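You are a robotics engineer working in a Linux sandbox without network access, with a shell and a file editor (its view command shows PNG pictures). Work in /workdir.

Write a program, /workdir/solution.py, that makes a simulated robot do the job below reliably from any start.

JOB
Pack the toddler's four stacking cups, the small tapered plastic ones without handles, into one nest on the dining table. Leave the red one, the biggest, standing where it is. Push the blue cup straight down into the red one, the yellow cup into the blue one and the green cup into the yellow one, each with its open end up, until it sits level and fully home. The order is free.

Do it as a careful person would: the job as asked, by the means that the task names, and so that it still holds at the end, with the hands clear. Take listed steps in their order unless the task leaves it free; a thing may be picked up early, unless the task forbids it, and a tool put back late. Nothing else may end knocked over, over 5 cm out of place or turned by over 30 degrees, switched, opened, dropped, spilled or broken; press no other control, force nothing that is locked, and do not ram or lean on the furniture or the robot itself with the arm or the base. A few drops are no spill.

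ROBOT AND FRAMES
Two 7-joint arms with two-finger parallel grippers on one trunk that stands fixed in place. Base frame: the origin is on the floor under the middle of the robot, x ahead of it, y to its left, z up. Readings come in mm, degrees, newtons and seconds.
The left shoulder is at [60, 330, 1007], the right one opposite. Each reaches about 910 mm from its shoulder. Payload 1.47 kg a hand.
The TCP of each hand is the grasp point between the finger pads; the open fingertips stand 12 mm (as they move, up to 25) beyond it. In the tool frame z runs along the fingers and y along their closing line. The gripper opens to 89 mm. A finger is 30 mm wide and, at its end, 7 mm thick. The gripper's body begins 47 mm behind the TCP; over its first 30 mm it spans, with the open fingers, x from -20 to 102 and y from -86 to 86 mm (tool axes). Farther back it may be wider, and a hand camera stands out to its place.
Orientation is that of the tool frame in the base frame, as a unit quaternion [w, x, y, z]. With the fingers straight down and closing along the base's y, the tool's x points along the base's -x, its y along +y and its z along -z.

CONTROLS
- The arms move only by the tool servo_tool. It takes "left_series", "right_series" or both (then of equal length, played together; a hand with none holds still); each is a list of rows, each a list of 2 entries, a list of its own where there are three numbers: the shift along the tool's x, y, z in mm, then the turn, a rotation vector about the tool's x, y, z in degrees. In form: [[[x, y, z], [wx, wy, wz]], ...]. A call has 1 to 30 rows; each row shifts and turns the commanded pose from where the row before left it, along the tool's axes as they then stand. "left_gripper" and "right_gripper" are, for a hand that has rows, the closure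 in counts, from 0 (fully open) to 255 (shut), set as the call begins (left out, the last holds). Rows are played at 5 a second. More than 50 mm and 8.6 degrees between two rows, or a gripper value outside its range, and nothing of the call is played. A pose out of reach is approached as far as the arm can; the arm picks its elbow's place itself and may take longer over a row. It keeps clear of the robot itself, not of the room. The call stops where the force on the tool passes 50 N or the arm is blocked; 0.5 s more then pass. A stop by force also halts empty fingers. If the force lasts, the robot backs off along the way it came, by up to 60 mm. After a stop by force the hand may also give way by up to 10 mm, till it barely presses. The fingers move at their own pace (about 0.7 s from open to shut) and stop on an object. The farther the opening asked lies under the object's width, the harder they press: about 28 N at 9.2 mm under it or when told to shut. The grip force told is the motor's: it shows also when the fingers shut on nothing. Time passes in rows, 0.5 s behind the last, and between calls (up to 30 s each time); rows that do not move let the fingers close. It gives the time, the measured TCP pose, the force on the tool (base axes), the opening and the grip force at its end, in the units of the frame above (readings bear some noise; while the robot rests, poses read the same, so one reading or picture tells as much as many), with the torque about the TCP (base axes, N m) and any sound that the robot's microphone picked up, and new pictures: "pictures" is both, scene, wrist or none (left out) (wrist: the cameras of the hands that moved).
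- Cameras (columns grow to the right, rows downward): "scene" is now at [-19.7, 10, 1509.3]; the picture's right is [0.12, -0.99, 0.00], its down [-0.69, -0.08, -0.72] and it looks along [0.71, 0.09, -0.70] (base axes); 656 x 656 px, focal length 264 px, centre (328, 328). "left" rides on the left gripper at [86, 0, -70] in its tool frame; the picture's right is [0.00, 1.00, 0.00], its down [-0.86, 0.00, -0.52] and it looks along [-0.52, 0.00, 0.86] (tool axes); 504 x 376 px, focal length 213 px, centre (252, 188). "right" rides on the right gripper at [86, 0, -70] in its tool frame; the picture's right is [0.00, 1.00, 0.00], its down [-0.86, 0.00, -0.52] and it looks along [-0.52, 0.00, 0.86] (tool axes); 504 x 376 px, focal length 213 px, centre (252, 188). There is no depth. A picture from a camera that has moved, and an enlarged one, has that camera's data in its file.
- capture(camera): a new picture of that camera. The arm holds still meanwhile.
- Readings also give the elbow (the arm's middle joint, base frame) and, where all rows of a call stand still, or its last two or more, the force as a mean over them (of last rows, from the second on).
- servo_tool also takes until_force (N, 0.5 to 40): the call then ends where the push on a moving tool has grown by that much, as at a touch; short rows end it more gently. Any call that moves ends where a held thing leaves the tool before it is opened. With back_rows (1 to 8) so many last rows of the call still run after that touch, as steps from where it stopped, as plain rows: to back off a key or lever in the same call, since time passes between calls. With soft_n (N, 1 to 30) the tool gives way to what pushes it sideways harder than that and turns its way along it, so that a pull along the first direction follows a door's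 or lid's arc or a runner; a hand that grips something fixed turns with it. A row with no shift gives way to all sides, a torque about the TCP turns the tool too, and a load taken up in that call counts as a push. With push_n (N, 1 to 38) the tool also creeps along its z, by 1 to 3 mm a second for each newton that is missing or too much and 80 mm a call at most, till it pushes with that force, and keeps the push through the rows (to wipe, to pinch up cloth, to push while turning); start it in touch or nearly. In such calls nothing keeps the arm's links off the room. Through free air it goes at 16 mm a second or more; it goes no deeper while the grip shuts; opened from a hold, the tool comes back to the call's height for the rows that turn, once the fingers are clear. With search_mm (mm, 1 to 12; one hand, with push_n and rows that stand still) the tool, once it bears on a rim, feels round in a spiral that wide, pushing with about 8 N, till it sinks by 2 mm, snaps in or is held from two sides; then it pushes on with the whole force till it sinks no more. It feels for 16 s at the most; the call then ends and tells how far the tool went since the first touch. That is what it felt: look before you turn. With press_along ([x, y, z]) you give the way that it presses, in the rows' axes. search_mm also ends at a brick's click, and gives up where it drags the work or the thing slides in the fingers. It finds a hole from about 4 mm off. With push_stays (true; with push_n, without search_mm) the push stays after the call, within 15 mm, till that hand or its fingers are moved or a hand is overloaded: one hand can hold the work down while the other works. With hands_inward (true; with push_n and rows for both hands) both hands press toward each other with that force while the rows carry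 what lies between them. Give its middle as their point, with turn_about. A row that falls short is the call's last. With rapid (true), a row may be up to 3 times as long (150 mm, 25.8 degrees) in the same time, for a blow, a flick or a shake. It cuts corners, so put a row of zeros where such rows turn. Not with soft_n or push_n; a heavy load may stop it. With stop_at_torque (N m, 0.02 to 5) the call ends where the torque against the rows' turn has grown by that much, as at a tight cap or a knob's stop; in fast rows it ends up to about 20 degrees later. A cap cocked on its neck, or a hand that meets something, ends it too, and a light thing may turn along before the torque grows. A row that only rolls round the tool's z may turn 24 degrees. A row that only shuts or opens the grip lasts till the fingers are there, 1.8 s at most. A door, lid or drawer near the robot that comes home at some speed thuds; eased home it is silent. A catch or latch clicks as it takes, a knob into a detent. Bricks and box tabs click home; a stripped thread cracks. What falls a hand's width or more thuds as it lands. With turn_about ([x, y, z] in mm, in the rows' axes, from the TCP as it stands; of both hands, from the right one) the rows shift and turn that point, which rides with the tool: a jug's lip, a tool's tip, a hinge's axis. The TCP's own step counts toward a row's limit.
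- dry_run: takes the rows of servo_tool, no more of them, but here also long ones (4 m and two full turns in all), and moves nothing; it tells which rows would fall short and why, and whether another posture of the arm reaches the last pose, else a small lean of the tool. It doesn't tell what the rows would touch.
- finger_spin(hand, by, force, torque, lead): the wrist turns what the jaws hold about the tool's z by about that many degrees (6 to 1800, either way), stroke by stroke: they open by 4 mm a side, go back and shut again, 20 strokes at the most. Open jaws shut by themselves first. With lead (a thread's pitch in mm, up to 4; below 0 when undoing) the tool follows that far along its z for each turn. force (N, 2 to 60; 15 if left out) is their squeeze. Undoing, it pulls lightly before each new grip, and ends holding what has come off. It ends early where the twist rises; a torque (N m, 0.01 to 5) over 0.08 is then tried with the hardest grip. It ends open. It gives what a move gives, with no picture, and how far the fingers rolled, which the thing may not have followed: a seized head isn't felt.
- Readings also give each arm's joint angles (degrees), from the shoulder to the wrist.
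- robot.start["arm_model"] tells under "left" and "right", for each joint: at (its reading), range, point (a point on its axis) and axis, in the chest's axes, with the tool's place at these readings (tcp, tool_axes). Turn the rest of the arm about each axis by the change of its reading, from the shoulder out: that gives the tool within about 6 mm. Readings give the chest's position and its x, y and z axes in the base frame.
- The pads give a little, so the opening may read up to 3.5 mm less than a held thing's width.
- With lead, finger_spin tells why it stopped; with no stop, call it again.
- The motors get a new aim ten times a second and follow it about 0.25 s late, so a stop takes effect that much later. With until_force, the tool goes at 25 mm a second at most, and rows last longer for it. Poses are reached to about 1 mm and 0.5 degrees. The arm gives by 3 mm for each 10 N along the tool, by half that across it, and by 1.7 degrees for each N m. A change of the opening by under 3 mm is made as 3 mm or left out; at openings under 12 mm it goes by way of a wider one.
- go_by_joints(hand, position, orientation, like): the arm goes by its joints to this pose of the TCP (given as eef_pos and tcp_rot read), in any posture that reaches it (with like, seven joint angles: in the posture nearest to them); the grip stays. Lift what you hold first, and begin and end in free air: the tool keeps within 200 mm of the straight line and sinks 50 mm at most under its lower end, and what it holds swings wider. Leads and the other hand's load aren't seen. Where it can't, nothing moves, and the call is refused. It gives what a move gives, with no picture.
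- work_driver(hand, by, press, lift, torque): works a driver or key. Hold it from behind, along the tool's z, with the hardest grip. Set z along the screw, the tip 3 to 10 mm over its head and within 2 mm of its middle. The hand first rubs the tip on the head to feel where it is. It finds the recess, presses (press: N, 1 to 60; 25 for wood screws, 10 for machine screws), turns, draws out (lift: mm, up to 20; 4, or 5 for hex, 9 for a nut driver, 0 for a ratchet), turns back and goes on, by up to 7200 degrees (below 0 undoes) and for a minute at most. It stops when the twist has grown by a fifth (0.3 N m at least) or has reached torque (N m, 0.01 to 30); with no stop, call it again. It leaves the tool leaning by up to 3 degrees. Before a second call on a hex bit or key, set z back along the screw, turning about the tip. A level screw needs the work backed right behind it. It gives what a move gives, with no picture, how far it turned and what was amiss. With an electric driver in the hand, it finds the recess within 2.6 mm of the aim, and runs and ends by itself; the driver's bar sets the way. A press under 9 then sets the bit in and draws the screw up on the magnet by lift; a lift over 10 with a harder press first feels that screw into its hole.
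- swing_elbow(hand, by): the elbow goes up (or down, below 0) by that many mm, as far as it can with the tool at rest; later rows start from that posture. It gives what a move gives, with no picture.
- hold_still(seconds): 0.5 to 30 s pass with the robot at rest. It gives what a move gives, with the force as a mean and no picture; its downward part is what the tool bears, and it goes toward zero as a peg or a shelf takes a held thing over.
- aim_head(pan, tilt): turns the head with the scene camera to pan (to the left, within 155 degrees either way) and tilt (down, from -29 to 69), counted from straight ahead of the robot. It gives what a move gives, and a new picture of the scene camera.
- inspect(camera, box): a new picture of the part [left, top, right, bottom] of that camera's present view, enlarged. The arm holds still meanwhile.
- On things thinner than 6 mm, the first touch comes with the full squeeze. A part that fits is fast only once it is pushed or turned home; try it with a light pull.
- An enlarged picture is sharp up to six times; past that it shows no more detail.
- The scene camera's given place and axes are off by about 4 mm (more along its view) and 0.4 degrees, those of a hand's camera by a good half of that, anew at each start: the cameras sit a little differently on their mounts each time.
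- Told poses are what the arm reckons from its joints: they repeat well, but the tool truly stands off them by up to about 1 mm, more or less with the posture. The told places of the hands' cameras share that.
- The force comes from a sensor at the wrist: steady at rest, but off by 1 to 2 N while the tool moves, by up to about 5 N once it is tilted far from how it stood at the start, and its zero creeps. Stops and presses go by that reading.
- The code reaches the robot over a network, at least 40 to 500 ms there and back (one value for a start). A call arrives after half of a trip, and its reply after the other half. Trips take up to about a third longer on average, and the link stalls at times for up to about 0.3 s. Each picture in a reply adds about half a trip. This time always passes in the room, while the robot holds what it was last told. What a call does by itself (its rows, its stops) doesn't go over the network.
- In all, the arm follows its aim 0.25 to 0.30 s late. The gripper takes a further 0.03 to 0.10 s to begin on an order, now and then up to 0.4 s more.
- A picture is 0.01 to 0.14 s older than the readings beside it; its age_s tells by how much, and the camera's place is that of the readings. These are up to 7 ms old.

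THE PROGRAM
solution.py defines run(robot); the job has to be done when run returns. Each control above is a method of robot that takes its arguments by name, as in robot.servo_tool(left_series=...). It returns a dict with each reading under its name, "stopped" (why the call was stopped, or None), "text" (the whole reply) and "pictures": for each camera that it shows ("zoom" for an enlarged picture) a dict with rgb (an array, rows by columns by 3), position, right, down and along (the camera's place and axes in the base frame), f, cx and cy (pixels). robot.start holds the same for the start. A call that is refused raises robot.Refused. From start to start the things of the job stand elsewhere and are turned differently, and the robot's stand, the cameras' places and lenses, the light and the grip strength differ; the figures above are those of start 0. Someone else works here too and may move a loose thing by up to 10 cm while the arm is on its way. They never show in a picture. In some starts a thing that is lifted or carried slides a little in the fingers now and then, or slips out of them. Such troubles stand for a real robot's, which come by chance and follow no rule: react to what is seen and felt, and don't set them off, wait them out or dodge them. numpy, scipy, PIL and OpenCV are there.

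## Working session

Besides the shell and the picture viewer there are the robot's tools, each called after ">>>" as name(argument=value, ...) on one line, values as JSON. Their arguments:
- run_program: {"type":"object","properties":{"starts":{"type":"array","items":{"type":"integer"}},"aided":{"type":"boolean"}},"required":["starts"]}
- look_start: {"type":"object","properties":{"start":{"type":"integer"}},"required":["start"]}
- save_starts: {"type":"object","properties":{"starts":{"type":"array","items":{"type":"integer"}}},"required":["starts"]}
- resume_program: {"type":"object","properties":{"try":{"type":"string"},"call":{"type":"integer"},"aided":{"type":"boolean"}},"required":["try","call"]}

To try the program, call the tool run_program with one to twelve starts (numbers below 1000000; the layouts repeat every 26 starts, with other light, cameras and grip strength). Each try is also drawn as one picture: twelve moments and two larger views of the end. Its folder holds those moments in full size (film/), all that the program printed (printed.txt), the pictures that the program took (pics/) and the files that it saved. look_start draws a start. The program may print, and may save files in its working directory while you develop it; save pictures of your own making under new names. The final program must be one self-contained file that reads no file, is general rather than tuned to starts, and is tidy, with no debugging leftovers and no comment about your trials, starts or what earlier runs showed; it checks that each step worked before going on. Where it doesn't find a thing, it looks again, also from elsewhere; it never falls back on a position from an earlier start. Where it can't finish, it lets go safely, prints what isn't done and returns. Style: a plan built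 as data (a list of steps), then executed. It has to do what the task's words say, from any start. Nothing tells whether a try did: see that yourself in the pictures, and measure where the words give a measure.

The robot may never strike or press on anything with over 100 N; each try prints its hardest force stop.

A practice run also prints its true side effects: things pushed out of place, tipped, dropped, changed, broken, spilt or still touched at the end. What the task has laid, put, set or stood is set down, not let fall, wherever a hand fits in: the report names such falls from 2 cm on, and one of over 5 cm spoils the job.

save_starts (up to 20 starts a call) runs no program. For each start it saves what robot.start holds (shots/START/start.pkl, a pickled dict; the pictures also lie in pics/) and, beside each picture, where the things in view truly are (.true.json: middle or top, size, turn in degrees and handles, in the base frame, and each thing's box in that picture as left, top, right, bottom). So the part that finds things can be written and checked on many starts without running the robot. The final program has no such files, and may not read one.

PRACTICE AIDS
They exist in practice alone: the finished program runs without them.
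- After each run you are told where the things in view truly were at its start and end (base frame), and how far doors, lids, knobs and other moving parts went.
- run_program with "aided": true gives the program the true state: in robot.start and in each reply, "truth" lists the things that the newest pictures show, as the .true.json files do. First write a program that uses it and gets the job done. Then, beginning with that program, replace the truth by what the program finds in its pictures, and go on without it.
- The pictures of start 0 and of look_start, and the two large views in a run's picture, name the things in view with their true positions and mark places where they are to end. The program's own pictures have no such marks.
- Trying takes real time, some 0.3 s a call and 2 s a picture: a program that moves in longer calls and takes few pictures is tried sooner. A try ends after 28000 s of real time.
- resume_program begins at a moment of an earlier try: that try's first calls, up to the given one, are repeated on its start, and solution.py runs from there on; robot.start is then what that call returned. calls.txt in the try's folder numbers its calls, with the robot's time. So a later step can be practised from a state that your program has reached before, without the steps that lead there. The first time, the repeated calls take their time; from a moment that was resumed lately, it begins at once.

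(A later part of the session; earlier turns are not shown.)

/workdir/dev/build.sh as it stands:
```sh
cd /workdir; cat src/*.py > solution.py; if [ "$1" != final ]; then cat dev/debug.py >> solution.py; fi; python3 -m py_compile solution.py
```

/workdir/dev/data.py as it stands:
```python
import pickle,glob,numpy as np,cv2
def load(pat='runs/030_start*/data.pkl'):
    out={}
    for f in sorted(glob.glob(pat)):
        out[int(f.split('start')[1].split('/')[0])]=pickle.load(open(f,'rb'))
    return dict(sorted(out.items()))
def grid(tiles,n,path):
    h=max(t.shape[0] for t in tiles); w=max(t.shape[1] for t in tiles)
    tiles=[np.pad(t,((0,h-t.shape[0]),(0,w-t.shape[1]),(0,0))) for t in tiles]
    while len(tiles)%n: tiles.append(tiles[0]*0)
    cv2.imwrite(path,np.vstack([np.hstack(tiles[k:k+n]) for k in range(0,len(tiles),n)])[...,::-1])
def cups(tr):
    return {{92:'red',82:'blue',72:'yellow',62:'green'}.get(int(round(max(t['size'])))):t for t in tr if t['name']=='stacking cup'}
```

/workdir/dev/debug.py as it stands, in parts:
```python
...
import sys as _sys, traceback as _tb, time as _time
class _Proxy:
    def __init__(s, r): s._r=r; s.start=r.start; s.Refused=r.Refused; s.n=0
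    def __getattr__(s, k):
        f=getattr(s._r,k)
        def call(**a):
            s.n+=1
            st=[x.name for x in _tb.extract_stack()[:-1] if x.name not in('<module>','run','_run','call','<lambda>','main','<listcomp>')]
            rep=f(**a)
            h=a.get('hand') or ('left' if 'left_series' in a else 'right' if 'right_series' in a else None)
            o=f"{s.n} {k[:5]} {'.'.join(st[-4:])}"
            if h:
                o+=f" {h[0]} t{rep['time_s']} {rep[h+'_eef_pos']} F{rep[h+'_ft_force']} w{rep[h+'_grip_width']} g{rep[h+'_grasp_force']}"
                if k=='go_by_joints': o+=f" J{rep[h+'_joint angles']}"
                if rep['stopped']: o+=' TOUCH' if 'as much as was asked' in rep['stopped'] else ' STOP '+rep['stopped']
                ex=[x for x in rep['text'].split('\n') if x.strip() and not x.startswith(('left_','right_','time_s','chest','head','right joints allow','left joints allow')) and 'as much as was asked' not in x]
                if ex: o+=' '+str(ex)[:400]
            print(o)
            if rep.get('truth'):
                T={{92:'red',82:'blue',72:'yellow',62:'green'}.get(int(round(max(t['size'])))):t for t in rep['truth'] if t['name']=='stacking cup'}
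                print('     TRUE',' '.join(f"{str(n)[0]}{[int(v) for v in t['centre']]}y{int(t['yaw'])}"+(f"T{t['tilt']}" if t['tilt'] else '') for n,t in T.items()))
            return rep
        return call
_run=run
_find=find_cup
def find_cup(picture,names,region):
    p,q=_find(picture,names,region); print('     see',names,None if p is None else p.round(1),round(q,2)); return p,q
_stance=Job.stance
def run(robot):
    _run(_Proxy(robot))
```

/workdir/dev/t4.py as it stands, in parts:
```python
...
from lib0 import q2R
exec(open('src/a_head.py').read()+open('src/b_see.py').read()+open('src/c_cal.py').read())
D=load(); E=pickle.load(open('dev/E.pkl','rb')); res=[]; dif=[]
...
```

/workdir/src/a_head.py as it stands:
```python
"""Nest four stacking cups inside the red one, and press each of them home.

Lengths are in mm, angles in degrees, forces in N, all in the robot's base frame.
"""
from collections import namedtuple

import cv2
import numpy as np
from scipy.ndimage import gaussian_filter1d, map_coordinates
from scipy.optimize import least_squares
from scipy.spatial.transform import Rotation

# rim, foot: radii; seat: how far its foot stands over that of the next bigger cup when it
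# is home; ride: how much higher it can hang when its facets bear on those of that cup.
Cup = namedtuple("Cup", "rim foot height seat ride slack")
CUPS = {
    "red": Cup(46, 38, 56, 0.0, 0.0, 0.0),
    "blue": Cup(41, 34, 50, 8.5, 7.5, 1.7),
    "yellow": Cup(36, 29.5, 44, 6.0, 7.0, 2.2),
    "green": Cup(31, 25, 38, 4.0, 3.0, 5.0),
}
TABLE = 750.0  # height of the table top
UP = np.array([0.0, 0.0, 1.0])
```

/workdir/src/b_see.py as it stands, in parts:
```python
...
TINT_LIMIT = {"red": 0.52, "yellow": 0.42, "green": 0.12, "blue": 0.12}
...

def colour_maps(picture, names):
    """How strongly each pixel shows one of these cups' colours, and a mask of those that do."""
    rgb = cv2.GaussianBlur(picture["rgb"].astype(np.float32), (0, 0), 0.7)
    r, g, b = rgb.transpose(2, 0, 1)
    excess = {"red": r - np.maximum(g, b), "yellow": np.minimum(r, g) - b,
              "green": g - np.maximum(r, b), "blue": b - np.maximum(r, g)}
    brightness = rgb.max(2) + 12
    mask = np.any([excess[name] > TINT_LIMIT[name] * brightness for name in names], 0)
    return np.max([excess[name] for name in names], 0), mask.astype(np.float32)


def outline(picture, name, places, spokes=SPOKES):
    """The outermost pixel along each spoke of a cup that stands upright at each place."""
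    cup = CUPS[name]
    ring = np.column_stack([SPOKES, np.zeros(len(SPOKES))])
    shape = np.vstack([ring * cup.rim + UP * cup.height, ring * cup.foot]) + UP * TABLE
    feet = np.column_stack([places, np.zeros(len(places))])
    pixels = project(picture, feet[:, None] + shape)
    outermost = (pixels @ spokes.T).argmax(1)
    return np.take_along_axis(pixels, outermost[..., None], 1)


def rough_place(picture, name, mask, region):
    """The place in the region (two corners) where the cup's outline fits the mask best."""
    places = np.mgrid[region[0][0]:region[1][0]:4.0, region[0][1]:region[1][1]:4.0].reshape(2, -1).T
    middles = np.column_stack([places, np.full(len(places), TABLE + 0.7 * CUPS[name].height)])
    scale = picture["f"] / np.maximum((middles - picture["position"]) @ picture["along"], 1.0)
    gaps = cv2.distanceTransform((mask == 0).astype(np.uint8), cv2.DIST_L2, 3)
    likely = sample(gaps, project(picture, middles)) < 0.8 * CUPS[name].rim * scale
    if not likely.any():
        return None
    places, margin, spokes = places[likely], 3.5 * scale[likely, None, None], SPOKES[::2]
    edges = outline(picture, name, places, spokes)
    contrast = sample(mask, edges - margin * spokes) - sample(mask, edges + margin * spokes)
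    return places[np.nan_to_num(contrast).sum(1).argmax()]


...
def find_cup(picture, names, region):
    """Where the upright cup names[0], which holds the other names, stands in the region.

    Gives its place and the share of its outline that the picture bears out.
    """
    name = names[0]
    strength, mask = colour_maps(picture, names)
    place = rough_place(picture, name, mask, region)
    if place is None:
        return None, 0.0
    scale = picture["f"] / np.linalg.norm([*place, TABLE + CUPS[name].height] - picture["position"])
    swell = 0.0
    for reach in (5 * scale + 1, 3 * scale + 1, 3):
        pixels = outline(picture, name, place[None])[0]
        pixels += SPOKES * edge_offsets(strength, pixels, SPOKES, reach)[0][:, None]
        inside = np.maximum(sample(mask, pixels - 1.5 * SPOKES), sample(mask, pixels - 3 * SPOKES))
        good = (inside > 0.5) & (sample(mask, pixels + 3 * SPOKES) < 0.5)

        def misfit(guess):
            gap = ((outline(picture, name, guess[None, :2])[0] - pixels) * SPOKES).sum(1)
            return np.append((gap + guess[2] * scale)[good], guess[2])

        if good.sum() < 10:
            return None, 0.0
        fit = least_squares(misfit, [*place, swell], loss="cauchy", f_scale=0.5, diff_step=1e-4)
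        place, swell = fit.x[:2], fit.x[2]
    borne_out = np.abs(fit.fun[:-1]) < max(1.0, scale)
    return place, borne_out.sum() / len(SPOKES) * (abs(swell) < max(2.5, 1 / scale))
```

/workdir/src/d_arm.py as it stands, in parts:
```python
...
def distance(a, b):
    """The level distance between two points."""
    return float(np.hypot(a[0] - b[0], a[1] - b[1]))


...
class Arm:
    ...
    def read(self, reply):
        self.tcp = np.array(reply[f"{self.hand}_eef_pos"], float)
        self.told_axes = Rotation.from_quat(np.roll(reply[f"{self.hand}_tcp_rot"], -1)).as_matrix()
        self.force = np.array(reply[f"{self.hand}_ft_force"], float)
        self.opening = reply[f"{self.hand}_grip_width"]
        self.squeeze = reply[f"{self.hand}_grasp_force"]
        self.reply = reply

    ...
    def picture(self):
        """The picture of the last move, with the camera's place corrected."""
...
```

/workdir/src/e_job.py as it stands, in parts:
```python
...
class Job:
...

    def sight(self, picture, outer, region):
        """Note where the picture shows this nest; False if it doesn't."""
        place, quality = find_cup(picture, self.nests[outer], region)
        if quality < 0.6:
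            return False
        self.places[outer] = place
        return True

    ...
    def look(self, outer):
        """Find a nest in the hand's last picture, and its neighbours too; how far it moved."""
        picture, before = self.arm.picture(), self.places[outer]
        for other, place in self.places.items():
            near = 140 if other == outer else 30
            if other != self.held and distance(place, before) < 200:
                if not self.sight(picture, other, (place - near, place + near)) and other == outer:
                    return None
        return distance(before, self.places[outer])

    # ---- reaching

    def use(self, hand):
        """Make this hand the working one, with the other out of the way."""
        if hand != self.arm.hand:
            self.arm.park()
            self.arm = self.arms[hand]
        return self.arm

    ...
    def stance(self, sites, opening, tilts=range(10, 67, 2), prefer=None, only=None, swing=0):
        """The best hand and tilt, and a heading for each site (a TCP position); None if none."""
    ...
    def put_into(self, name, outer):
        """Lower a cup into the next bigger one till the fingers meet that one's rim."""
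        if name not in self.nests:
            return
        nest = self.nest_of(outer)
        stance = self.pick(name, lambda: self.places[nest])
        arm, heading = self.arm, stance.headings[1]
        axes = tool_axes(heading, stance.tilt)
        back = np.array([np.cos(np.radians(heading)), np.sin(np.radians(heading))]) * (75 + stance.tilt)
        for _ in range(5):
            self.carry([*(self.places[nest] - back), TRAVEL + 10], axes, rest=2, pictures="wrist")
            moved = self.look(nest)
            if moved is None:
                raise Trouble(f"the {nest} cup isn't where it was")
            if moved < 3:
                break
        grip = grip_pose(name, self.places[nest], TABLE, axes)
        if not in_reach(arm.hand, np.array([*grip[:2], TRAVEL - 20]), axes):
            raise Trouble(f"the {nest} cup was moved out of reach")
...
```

View /workdir/dev/v.png

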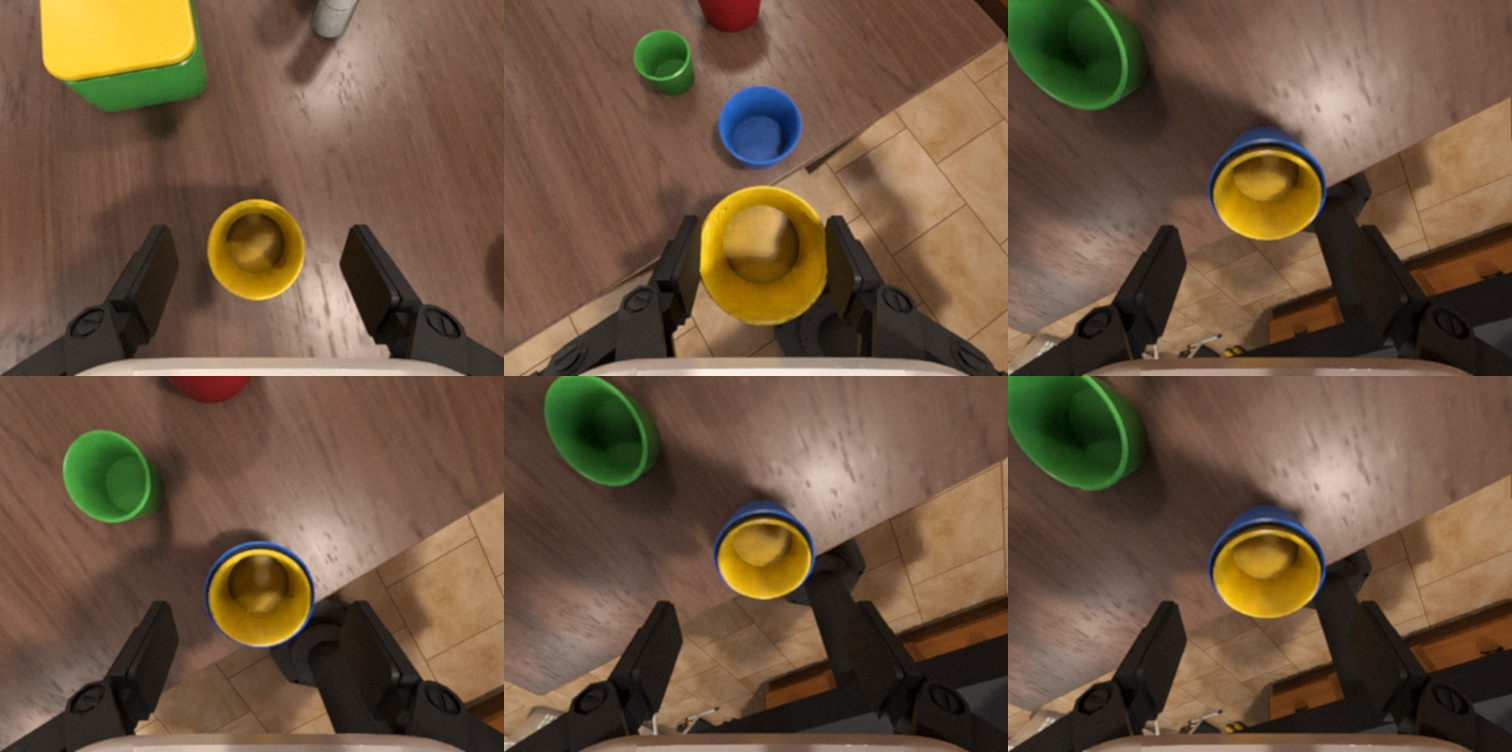

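```bash
cd /workdir && cat >> dev/data.py <<'E'

import json
def loadpic(path):
    j=json.load(open(path.replace('.png','.json')))
    p={k:(np.array(v,float) if isinstance(v,list) else v) for k,v in j.items()}
    p['rgb']=cv2.imread(path)[...,::-1].copy(); return p
E
python3 - <<'E'
import sys; sys.path.insert(0,'dev')
from data import *
exec(open('src/a_head.py').read()+open('src/b_see.py').read())
t=[]
for f in ('088_left','038_left','079_zoom'):
    p=loadpic(f'runs/031_start0/pics/{f}.png')
    s,m=colour_maps(p,['blue','yellow']); c=np.array([603,-15.])
    r=rough_place(p,'blue',m,(c-140,c+140)); print(r)
    u=outline(p,'blue',c[None])[0].mean(0).astype(int)
    cut=lambda a:cv2.resize(a[u[1]-80:u[1]+80,u[0]-80:u[0]+80],None,fx=3,fy=3,interpolation=cv2.INTER_NEAREST)
    t+=[cut(p['rgb']),cut(np.dstack([m*255]*3).astype(np.uint8)),cut(np.dstack([np.clip(s*2,0,255)]*3).astype(np.uint8))]
grid(t,3,'dev/v.png')
E
```

```text
[603. -19.]
[603. -19.]
[603. -15.]
```

View /workdir/dev/v.png

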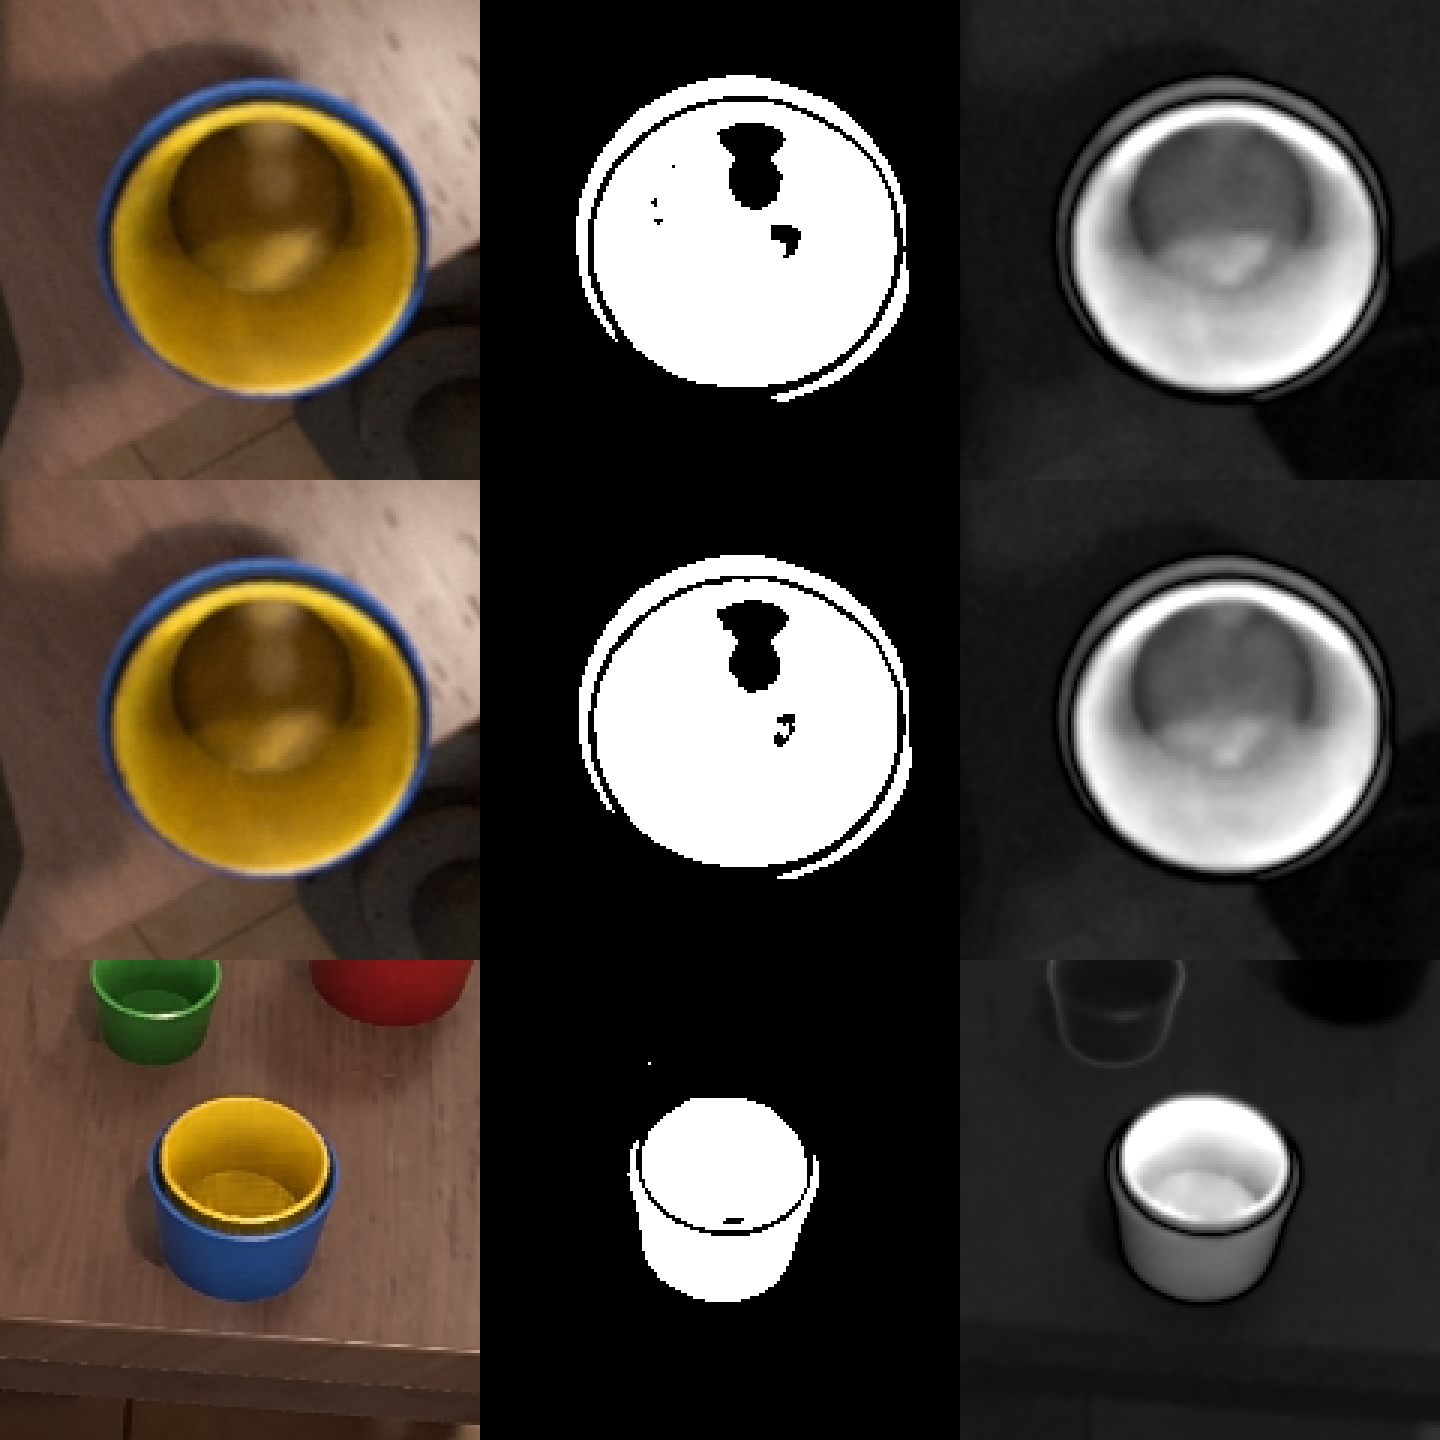

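```bash
cd /workdir && python3 - <<'E'
s=open('src/b_see.py').read()
old=s[s.index('def colour_maps'):s.index('def outline')]
new='''def colour_map(picture, name):
    """How strongly each pixel shows this cup's colour, and a mask of those that do."""
    rgb = cv2.GaussianBlur(picture["rgb"].astype(np.float32), (0, 0), 0.7)
    r, g, b = rgb.transpose(2, 0, 1)
    excess = {"red": r - np.maximum(g, b), "yellow": np.minimum(r, g) - b,
              "green": g - np.maximum(r, b), "blue": b - np.maximum(r, g)}[name]
    return excess, (excess > TINT_LIMIT[name] * (rgb.max(2) + 12)).astype(np.float32)


'''
s=s.replace(old,new)
s=s.replace('''    strength, mask = colour_maps(picture, names)
    place = rough_place(picture, name, mask, region)
''','''    strength, mask = colour_map(picture, name)
    whole = np.max([mask] + [colour_map(picture, inner)[1] for inner in names[1:]], 0)
    whole = cv2.morphologyEx(whole, cv2.MORPH_CLOSE, np.ones((5, 5)))
    place = rough_place(picture, name, whole, region)
''')
s=s.replace("< 0.8 * CUPS[name].rim * scale","< CUPS[name].rim * scale")
open('src/b_see.py','w').write(s)
s=open('src/e_job.py').read()
s=s.replace('''    def sight(self, picture, outer, region):
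        """Note where the picture shows this nest; False if it doesn't."""
        place, quality = find_cup(picture, self.nests[outer], region)
        if quality < 0.6:''','''    def sight(self, picture, outer, region, least=0.6):
        """Note where the picture shows this nest; False if it doesn't."""
        place, quality = find_cup(picture, self.nests[outer], region)
        if quality < (least if len(self.nests[outer]) == 1 else min(least, 0.4)):''')
old=s[s.index("        picture, before = self.arm.picture()"):s.index("    # ---- reaching")]
new='''        picture, before = self.arm.picture(), self.places[outer]
        for other, place in self.places.items():
            if other not in (outer, self.held) and distance(place, before) < 150:
                self.sight(picture, other, (place - 30, place + 30), 0.7)
        if not self.sight(picture, outer, (before - 140, before + 140), 0.25 if self.held else 0.6):
            return None
        return distance(before, self.places[outer])

'''
s=s.replace(old,new)
s=s.replace("* (75 + stance.tilt)","* 45")
s=s.replace("TRAVEL + 10], axes, rest=2","TRAVEL], axes, rest=2")
open('src/e_job.py','w').write(s)
s=open('dev/debug.py').read()
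s=s.replace("            if rep.get('truth'):","            if rep.get('truth'):\n                _LAST['truth']=rep['truth']")
s=s.replace("class _Proxy:","import pickle as _pk\n_LAST={}; _SEEN=[]\nclass _Proxy:")
s=s.replace("""p,q=_find(picture,names,region); print(""","""p,q=_find(picture,names,region); _SEEN.append((picture,list(names),region,_LAST.get('truth'),p,q)); print(""")
s=s.replace("""    _run(_Proxy(robot))""","""    try: _run(_Proxy(robot))
    finally: _pk.dump(_SEEN,open('seen.pkl','wb'))
    print('END'+' '*1500+'.')""")
s=s.replace("('<module>','run',","('<module>','run','_run_code','_run_module_as_main','move',")
open('dev/debug.py','w').write(s)
E
python3 - <<'E'
import sys; sys.path.insert(0,'/workdir/dev')
from data import *
exec(open('/workdir/src/a_head.py').read()+open('/workdir/src/b_see.py').read())
for f in ('031_left','038_left','045_zoom','046_left','048_left','054_left','066_left','073_left','088_left','079_zoom'):
    p=loadpic(f'/workdir/runs/031_start0/pics/{f}.png'); c=np.array([603,-15.])
    print(f,find_cup(p,['blue','yellow'],(c-140,c+140)))
E
sh dev/build.sh
```

```text
031_left (array([602.50775427, -20.24807545]), np.float64(0.625))
038_left (array([601.44870356, -20.02116737]), np.float64(0.6458333333333334))
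045_zoom (array([605.64296894, -15.37106513]), np.float64(0.6041666666666666))
046_left (array([601.8922836 , -20.21934421]), np.float64(0.625))
048_left (array([602.06880584, -20.18595819]), np.float64(0.6458333333333334))
054_left (array([601.65801428, -20.18110546]), np.float64(0.6458333333333334))
066_left (array([602.88432458, -19.67716698]), np.float64(0.625))
073_left (array([602.12160818, -19.17726982]), np.float64(0.6458333333333334))
088_left (array([602.39598453, -19.35577925]), np.float64(0.6458333333333334))
079_zoom (array([606.27230793, -14.71073811]), np.float64(0.625))
```

>>> run_program(starts=[0,1,2,3], aided=true)

```text
start 0: the program ran to its end; ended at 380 s after 188 calls; force stops 0; side effects: none; picture: runs/032_start0/film.png
truly, at the start (base frame, mm): stacking cup middle [603.0, -15.0, 775.0], turned -28.0 degrees; stacking cup middle [784.0, -85.0, 778.0], turned -2.0 degrees; stacking cup middle [886.0, 173.0, 772.0], turned 150.0 degrees; stacking cup middle [734.0, 30.0, 769.0], turned -2.0 degrees
truly, at the end (base frame, mm): stacking cup middle [787.0, -86.0, 783.0], turned -30.0 degrees; stacking cup middle [787.0, -86.0, 778.0], turned 5.0 degrees; stacking cup middle [787.0, -86.0, 786.0], turned 115.0 degrees; stacking cup middle [787.0, -86.0, 787.0], turned -10.0 degrees; mug middle [962.0, -204.0, 798.0], turned -50.0 degrees; salt shaker middle [1100.0, 50.0, 794.0], turned -90.0 degrees; empty seltzer can middle [1100.0, -250.0, 811.0], turned -90.0 degrees; pepper mill middle [1200.0, 20.0, 840.0], turned -90.0 degrees
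truly, parts that move: lunch box lid turns from 0 (shut) to 130 (open) degrees: -0 at the start, -0 to -0 on the way, -0 at the end

     TRUE b[788, -87, 782]y-31 r[788, -87, 778]y4 y[788, -87, 785]y114 g[788, -87, 787]y-11
186 servo push_home.press r t377.2 [797.5, -86.8, 828.4] F[-1.1, -0.3, 3.1] w70.7 g0.9 STOP stopped in row 2 (right hand): the held thing left the tool; the commanded pose is now the measured one ['stopped in row 2 (right hand): the held thing left the tool; the commanded pose is now the measured one']
     TRUE b[788, -86, 783]y-31 r[788, -86, 778]y4 y[788, -86, 786]y114 g[788, -86, 787]y-11
187 servo push_home.press r t378.8 [795.0, -86.7, 829.5] F[0.1, 0.1, -1.3] w70.4 g0.2
     TRUE b[787, -86, 783]y-30 r[787, -86, 778]y5 y[787, -86, 786]y115 g[787, -86, 787]y-10
Trouble: the right arm didn't arrive: stopped in row 2 (right hand): the held thing left the tool; the commanded pose is now the measured one.
188 servo recover.rise r t380.2 [794.4, -86.0, 876.1] F[0.0, -0.2, -1.6] w70.4 g0.1
     TRUE b[787, -86, 783]y-30 r[787, -86, 778]y5 y[787, -86, 786]y115 g[787, -86, 787]y-10
Not done
END                                                                                                                                                                                                                                                                                                                                                                                                                                                                                                                                                                                                                                                                                                                                                                                                                                                                                                                                                                                                                                                                                                                                                                                                                                                                                                                     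                                                                                                                                                                                                                                       .

start 1: the program ran to its end; ended at 251 s after 148 calls; force stops 0; side effects: none; picture: runs/032_start1/film.png
truly, at the start (base frame, mm): stacking cup middle [703.0, -46.0, 775.0], turned 7.0 degrees; stacking cup middle [783.0, 71.0, 778.0], turned -10.0 degrees; stacking cup middle [635.0, 255.0, 772.0], turned -102.0 degrees; stacking cup middle [601.0, -36.0, 769.0], turned 112.0 degrees
truly, at the end (base frame, mm): stacking cup middle [784.0, 71.0, 791.0], turned 14.0 degrees; stacking cup middle [784.0, 71.0, 778.0], turned -10.0 degrees; stacking cup middle [784.0, 71.0, 794.0], turned -111.0 degrees; stacking cup middle [784.0, 71.0, 799.0], turned 118.0 degrees; mug middle [912.0, -154.0, 798.0], turned -50.0 degrees; salt shaker middle [1050.0, 100.0, 794.0], turned -90.0 degrees; pepper mill middle [1150.0, 70.0, 840.0], turned -90.0 degrees; lunch box lid middle [1080.0, 298.0, 804.0], turned to -0.0 degrees (shut 0.0, open 130.0); empty seltzer can middle [1050.0, -200.0, 811.0], turned -90.0 degrees; lunch box middle [1080.0, 300.0, 775.0], turned 0.0 degrees
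truly, parts that move: lunch box lid turns from 0 (shut) to 130 (open) degrees: -0 at the start, -0 to -0 on the way, -0 at the end
survey.park l t243.3 [561.7, 259.7, 979.5] F[0.1, -0.1, -0.2] w88.9 g0.1
     TRUE b[784, 71, 791]y14 r[784, 71, 778]y-10 y[784, 71, 794]y-111 g[784, 71, 799]y118T2
145 go_by survey.park l t245.1 [329.8, 450.7, 1080.6] F[0.0, -0.3, -0.4] w88.9 g0.1 J[-30.0, -51.9, -1.1, 144.7, 9.8, 70.0, -32.6]
     TRUE b[784, 71, 791]y14 r[784, 71, 778]y-10 y[784, 71, 794]y-111 g[784, 71, 799]y118T2
146 aim_h survey.views.head_picture
     TRUE b[784, 71, 791]y14 r[784, 71, 778]y-10 y[784, 71, 794]y-111 g[784, 71, 799]y118T2
147 inspe survey.views.head_picture
     TRUE b[784, 71, 791]y14 r[784, 71, 778]y-10 y[784, 71, 794]y-111 g[784, 71, 799]y118T2
     see ['red', 'blue', 'yellow', 'green'] [793.9  69.2] 0.48
148 servo push_home.feel.approach l t250.7 [793.6, 68.6, 880.5] F[0.1, 0.0, -0.2] w88.9 g0.0
     TRUE b[784, 71, 791]y14 r[784, 71, 778]y-10 y[784, 71, 794]y-111 g[784, 71, 799]y118T2
     see ['red', 'blue', 'yellow', 'green'] None 0.0
Trouble: the red cup isn't where it was.
Not done
END                                                                                                                                                                                                                                                                                                                                                                                                                                                                                                                                                                                                                                                                                                                                                                                                                                                                                                                                                                                                                                                                                                                                                                                                                                                                                                                     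                                                                                                                                                                                                                                       .

start 2: the program crashed; ended at 53 s after 27 calls; force stops 0; side effects: toycup tipped; toycup was not pressed home; picture: runs/032_start2/film.png
truly, at the start (base frame, mm): stacking cup middle [652.0, -106.0, 775.0], turned 171.0 degrees; stacking cup middle [820.0, -30.0, 778.0], turned -87.0 degrees; stacking cup middle [874.0, 214.0, 772.0], turned 144.0 degrees; stacking cup middle [620.0, 100.0, 769.0], turned 158.0 degrees
truly, at the end (base frame, mm): 
truly, parts that move: lunch box lid turns from 0 (shut) to 130 (open) degrees: -0 at the start, -0 to -0 on the way, -0 at the end
8.6 -23. ] 0.65
24 servo put_into.carry l t46.8 [627.6, -21.9, 879.4] F[-0.2, -0.1, -0.2] w66.4 g15.3
     TRUE b[629, -23, 775]y172 r[820, -30, 778]y-87 y[631, -22, 848]y125T6 g[620, 100, 769]y158
25 servo put_into.lower l t49.2 [628.6, -21.6, 848.9] F[-0.5, 0.1, 0.4] w66.4 g14.6 TOUCH
     TRUE b[629, -23, 775]y172 r[820, -30, 778]y-87 y[632, -21, 818]y125T8 g[620, 100, 769]y158
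Trouble: the yellow cup didn't go into the blue one.
26 servo recover.rise l t50.2 [627.8, -21.5, 880.0] F[-0.1, -0.1, 0.0] w66.4 g15.5
     TRUE b[629, -23, 775]y172 r[820, -30, 778]y-87 y[631, -21, 849]y125T8 g[620, 100, 769]y158
27 servo recover.set_down.carry l t52.8 [870.8, 214.1, 880.5] F[0.1, 0.2, 0.1] w61.6 g0.1 STOP stopped in row 8 (left hand): the held thing left the tool; the commanded pose is now the measured one ['stopped in row 8 (left hand): the held thing left the tool; the commanded pose is now the measured one']
     TRUE b[629, -23, 775]y172 r[820, -30, 778]y-87 y[736, 243, 772]y33T180 g[620, 100, 769]y158
Traceback (most recent call last):
  File "solution.py", line 686, in run
    step.action(job, *step.cups)
    ~~~~~~~~~~~^^^^^^^^^^^^^^^^^
  File "solution.py", line 559, in put_into
    raise Trouble(f"the {name} cup didn't go into the {outer} one")
<run_path>.Trouble: the yellow cup didn't go into the blue one

During handling of the above exception, another exception occurred:

Traceback (most recent call last):
  File "solution.py", line 728, in run
    try: _run(_Proxy(robot))
         ~~~~^^^^^^^^^^^^^^^
  File "solution.py", line 691, in run
    job.recover()
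    ~~~~~~~~~~~^^
  File "solution.py", line 661, in recover
    self.set_down(self.places[self.held], arm.axes)
    ~~~~~~~~~~~~~^^^^^^^^^^^^^^^^^^^^^^^^^^^^^^^^^^
  File "solution.py", line 508, in set_down
    self.carry([*grip[:2], TRAVEL], axes)
    ~~~~~~~~~~^^^^^^^^^^^^^^^^^^^^^^^^^^^
  File "solution.py", line 497, in carry
    self.arm.move(aim, axes, **options)
    ~~~~~~~~~~~~~^^^^^^^^^^^^^^^^^^^^^^
  File "solution.py", line 252, in move
    raise Trouble(f"the {self.hand} arm didn't arrive: {stopped or 'it fell short'}")
<run_path>.Trouble: the left arm didn't arrive: stopped in row 8 (left hand): the held thing left the tool; the commanded pose is now the measured one

start 3: the program ran to its end; ended at 11 s after 8 calls; force stops 0; side effects: none; picture: runs/032_start3/film.png
truly, at the start (base frame, mm): stacking cup middle [894.0, 67.0, 775.0], turned 37.0 degrees; stacking cup middle [613.0, 217.0, 778.0], turned -14.0 degrees; stacking cup middle [924.0, 193.0, 772.0], turned -75.0 degrees; stacking cup middle [755.0, 167.0, 769.0], turned 157.0 degrees
truly, at the end (base frame, mm): stacking cup middle [894.0, 67.0, 775.0], turned 37.0 degrees; stacking cup middle [613.0, 217.0, 778.0], turned -14.0 degrees; stacking cup middle [924.0, 193.0, 772.0], turned -75.0 degrees; stacking cup middle [755.0, 167.0, 769.0], turned 157.0 degrees
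   see ['yellow'] [934.3 202.8] 1.0
     see ['green'] [762.6 175.6] 1.0
Trouble: the blue cup is out of reach.
5 aim_h survey.views.head_picture
     TRUE b[894, 67, 775]y37 r[613, 217, 778]y-14 y[924, 193, 772]y-75 g[755, 167, 769]y157
6 inspe survey.views.head_picture
     TRUE b[894, 67, 775]y37 r[613, 217, 778]y-14 y[924, 193, 772]y-75 g[755, 167, 769]y157
     see ['red'] [618.9 225.4] 1.0
     see ['blue'] [903.6  75.3] 1.0
     see ['yellow'] [934.3 202.8] 1.0
     see ['green'] [762.5 175.7] 1.0
Trouble: the blue cup is out of reach.
7 aim_h survey.views.head_picture
     TRUE b[894, 67, 775]y37 r[613, 217, 778]y-14 y[924, 193, 772]y-75 g[755, 167, 769]y157
8 inspe survey.views.head_picture
     TRUE b[894, 67, 775]y37 r[613, 217, 778]y-14 y[924, 193, 772]y-75 g[755, 167, 769]y157
     see ['red'] [618.8 225.4] 1.0
     see ['blue'] [903.6  75.3] 1.0
     see ['yellow'] [934.3 202.9] 1.0
     see ['green'] [762.5 175.6] 1.0
Trouble: the blue cup is out of reach.
Not done
END                                                                                                                                                                                                                                                                                                                                                                                                                                                                                                                                                                                                                                                                                                                                                                                                                                                                                                                                                                                                                                                                                                                                                                                                                                                                                                                                                                                                                                                          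                                                                                                  .
```

```bash
cd /workdir && cat runs/032_start2/printed.txt | cut -c1-170 | head -75
```

```text
1 go_by survey.park l t3.1 [330.2, 449.5, 1079.5] F[-0.1, 0.1, -0.1] w88.8 g0.0 J[-29.9, -51.9, -0.9, 144.8, 9.8, 69.9, -32.4]
     TRUE b[652, -106, 775]y171 r[820, -30, 778]y-87 y[874, 214, 772]y144 g[620, 100, 769]y158
2 go_by survey.park r t6.1 [330.2, -449.8, 1080.1] F[0.1, 0.2, 0.1] w88.8 g0.0 J[-30.5, -51.7, -0.6, 144.5, 10.1, 70.2, -32.7]
     TRUE b[652, -106, 775]y171 r[820, -30, 778]y-87 y[874, 214, 772]y144 g[620, 100, 769]y158
3 aim_h survey.views.head_picture
     TRUE b[652, -106, 775]y171 r[820, -30, 778]y-87 y[874, 214, 772]y144 g[620, 100, 769]y158
4 inspe survey.views.head_picture
     TRUE b[652, -106, 775]y171 r[820, -30, 778]y-87 y[874, 214, 772]y144 g[620, 100, 769]y158
     see ['red'] [817.9 -24.4] 1.0
     see ['blue'] [ 648.  -100.3] 1.0
     see ['yellow'] [875.8 222.1] 1.0
     see ['green'] [617.5 107.7] 1.0
5 servo gauge.feel.approach r t11.7 [647.6, -100.2, 880.5] F[0.1, 0.1, 0.0] w88.8 g0.1
     TRUE b[652, -106, 775]y171 r[820, -30, 778]y-87 y[874, 214, 772]y144 g[620, 100, 769]y158
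     see ['blue'] [ 650.3 -106.9] 1.0
6 servo gauge.feel.approach r t13.3 [650.7, -106.7, 854.9] F[-0.1, -0.1, 0.2] w88.8 g0.1
     TRUE b[629, -23, 775]y172 r[820, -30, 778]y-87 y[874, 214, 772]y144 g[620, 100, 769]y158
     see ['blue'] [627.  -24.6] 0.94
7 servo gauge.feel.approach.rise r t14.4 [650.1, -107.4, 879.5] F[0.0, -0.2, -0.3] w88.8 g0.1
     TRUE b[629, -23, 775]y172 r[820, -30, 778]y-87 y[874, 214, 772]y144 g[620, 100, 769]y158
8 servo gauge.feel.approach r t15.9 [627.0, -25.0, 879.9] F[-0.2, -0.1, -0.1] w88.8 g0.0
     TRUE b[629, -23, 775]y172 r[820, -30, 778]y-87 y[874, 214, 772]y144 g[620, 100, 769]y158
     see ['green'] [617.3  97.5] 0.92
     see ['blue'] [627.1 -23.7] 1.0
9 servo gauge.feel.approach r t17.4 [626.8, -23.9, 854.8] F[-0.2, -0.1, 0.0] w88.8 g0.1
     TRUE b[629, -23, 775]y172 r[820, -30, 778]y-87 y[874, 214, 772]y144 g[620, 100, 769]y158
     see ['green'] [617.7  97.1] 0.96
     see ['blue'] [627.6 -23.9] 1.0
10 servo gauge.feel r t19.8 [626.8, -23.7, 855.1] F[-0.2, 0.0, 0.1] w0.0 g19.1
     TRUE b[629, -23, 775]y172 r[820, -30, 778]y-87 y[874, 214, 772]y144 g[620, 100, 769]y158
11 servo gauge.feel.lower r t23.3 [627.2, -23.7, 784.5] F[-0.6, 0.2, 0.1] w0.0 g18.7
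     TRUE b[629, -23, 775]y172 r[820, -30, 778]y-87 y[874, 214, 772]y144 g[620, 100, 769]y158
12 servo gauge.feel.lower r t25.2 [627.5, -23.4, 776.8] F[-0.1, -0.2, 0.4] w0.0 g22.1 TOUCH
     TRUE b[629, -23, 775]y172 r[820, -30, 778]y-87 y[874, 214, 772]y144 g[620, 100, 769]y158
13 servo gauge.rise r t26.3 [627.1, -23.9, 855.1] F[-0.1, 0.1, -0.6] w0.0 g18.4
     TRUE b[629, -23, 775]y172 r[820, -30, 778]y-87 y[874, 214, 772]y144 g[620, 100, 769]y158
14 servo approach.use.park.rise r t27.4 [627.6, -24.0, 879.6] F[0.0, -0.1, -0.1] w0.0 g18.6
     TRUE b[629, -23, 775]y172 r[820, -30, 778]y-87 y[874, 214, 772]y144 g[620, 100, 769]y158
15 servo pick.approach.use.park r t29.6 [478.2, -237.6, 980.2] F[0.2, 0.1, 0.0] w0.0 g19.3
     TRUE b[629, -23, 775]y172 r[820, -30, 778]y-87 y[874, 214, 772]y144 g[620, 100, 769]y158
16 go_by pick.approach.use.park r t31.5 [329.8, -450.4, 1080.1] F[0.0, 0.0, -0.2] w0.0 g19.4 J[-30.8, -51.7, -0.7, 144.5, 10.4, 70.3, -33.1]
     TRUE b[629, -23, 775]y172 r[820, -30, 778]y-87 y[874, 214, 772]y144 g[620, 100, 769]y158
17 servo put_into.pick.approach l t35.4 [876.4, 222.8, 880.7] F[0.1, 0.0, 0.3] w88.8 g0.1
     TRUE b[629, -23, 775]y172 r[820, -30, 778]y-87 y[874, 214, 772]y144 g[620, 100, 769]y158
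     see ['yellow'] [874.1 213.3] 1.0
18 servo put_into.pick.approach l t36.9 [874.6, 214.1, 849.4] F[-0.3, -0.1, 0.4] w88.8 g0.0
     TRUE b[629, -23, 775]y172 r[820, -30, 778]y-87 y[874, 214, 772]y144 g[620, 100, 769]y158
     see ['yellow'] [873.8 213.3] 1.0
19 servo put_into.pick l t38.2 [872.4, 214.5, 834.8] F[0.0, -0.1, 0.1] w86.0 g0.0
     TRUE b[629, -23, 775]y172 r[820, -30, 778]y-87 y[874, 214, 772]y144 g[620, 100, 769]y158
20 servo put_into.pick.lower l t40.3 [872.5, 214.3, 804.6] F[0.1, 0.1, 0.3] w86.0 g0.1
     TRUE b[629, -23, 775]y172 r[820, -30, 778]y-87 y[874, 214, 772]y144 g[620, 100, 769]y158
21 servo put_into.pick.set_fingers l t42.0 [872.5, 214.6, 804.7] F[0.0, 0.0, 0.3] w68.0 g18.6
     TRUE b[629, -23, 775]y172 r[820, -30, 778]y-87 y[874, 215, 772]y146 g[620, 100, 769]y158
22 servo put_into.pick.rise l t43.1 [872.3, 215.0, 880.2] F[0.0, 0.0, -0.3] w66.4 g15.2
     TRUE b[629, -23, 775]y172 r[820, -30, 778]y-87 y[874, 216, 847]y149T3 g[620, 100, 769]y158
23 servo put_into.carry l t45.8 [590.3, 1.2, 879.5] F[-0.1, 0.4, 0.0] w66.4 g14.9
     TRUE b[629, -23, 775]y172 r[820, -30, 778]y-87 y[593, 1, 848]y125T6 g[620, 100, 769]y158
     see ['green'] [619.7  98.8] 0.48
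     see ['blue'] [628.6 -23. ] 0.65
24 servo put_into.carry l t46.8 [627.6, -21.9, 879.4] F[-0.2, -0.1, -0.2] w66.4 g15.3
     TRUE b[629, -23, 775]y172 r[820, -30, 778]y-87 y[631, -22, 848]y125T6 g[620, 100, 769]y158
25 servo put_into.lower l t49.2 [628.6, -21.6, 848.9] F[-0.5, 0.1, 0.4] w66.4 g14.6 TOUCH
     TRUE b[629, -23, 775]y172 r[820, -30, 778]y-87 y[632, -21, 818]y125T8 g[620, 100, 769]y158
Trouble: the yellow cup didn't go into the blue one.
26 servo recover.rise l t50.2 [627.8, -21.5, 880.0] F[-0.1, -0.1, 0.0] w66.4 g15.5
     TRUE b[629, -23, 775]y172 r[820, -30, 778]y-87 y[631, -21, 849]y125T8 g[620, 100, 769]y158
27 servo recover.set_down.carry l t52.8 [870.8, 214.1, 880.5] F[0.1, 0.2, 0.1] w61.6 g0.1 STOP stopped in row 8 (left hand): the held thing left the tool; the commanded p
     TRUE b[629, -23, 775]y172 r[820, -30, 778]y-87 y[736, 243, 772]y33T180 g[620, 100, 769]y158
Traceback (most recent call last):
  File "solution.py", line 686, in run
    step.action(job, *step.cups)
    ~~~~~~~~~~~^^^^^^^^^^^^^^^^^
  File "solution.py", line 559, in put_into
    raise Trouble(f"the {name} cup didn't go into the {outer} one")
```

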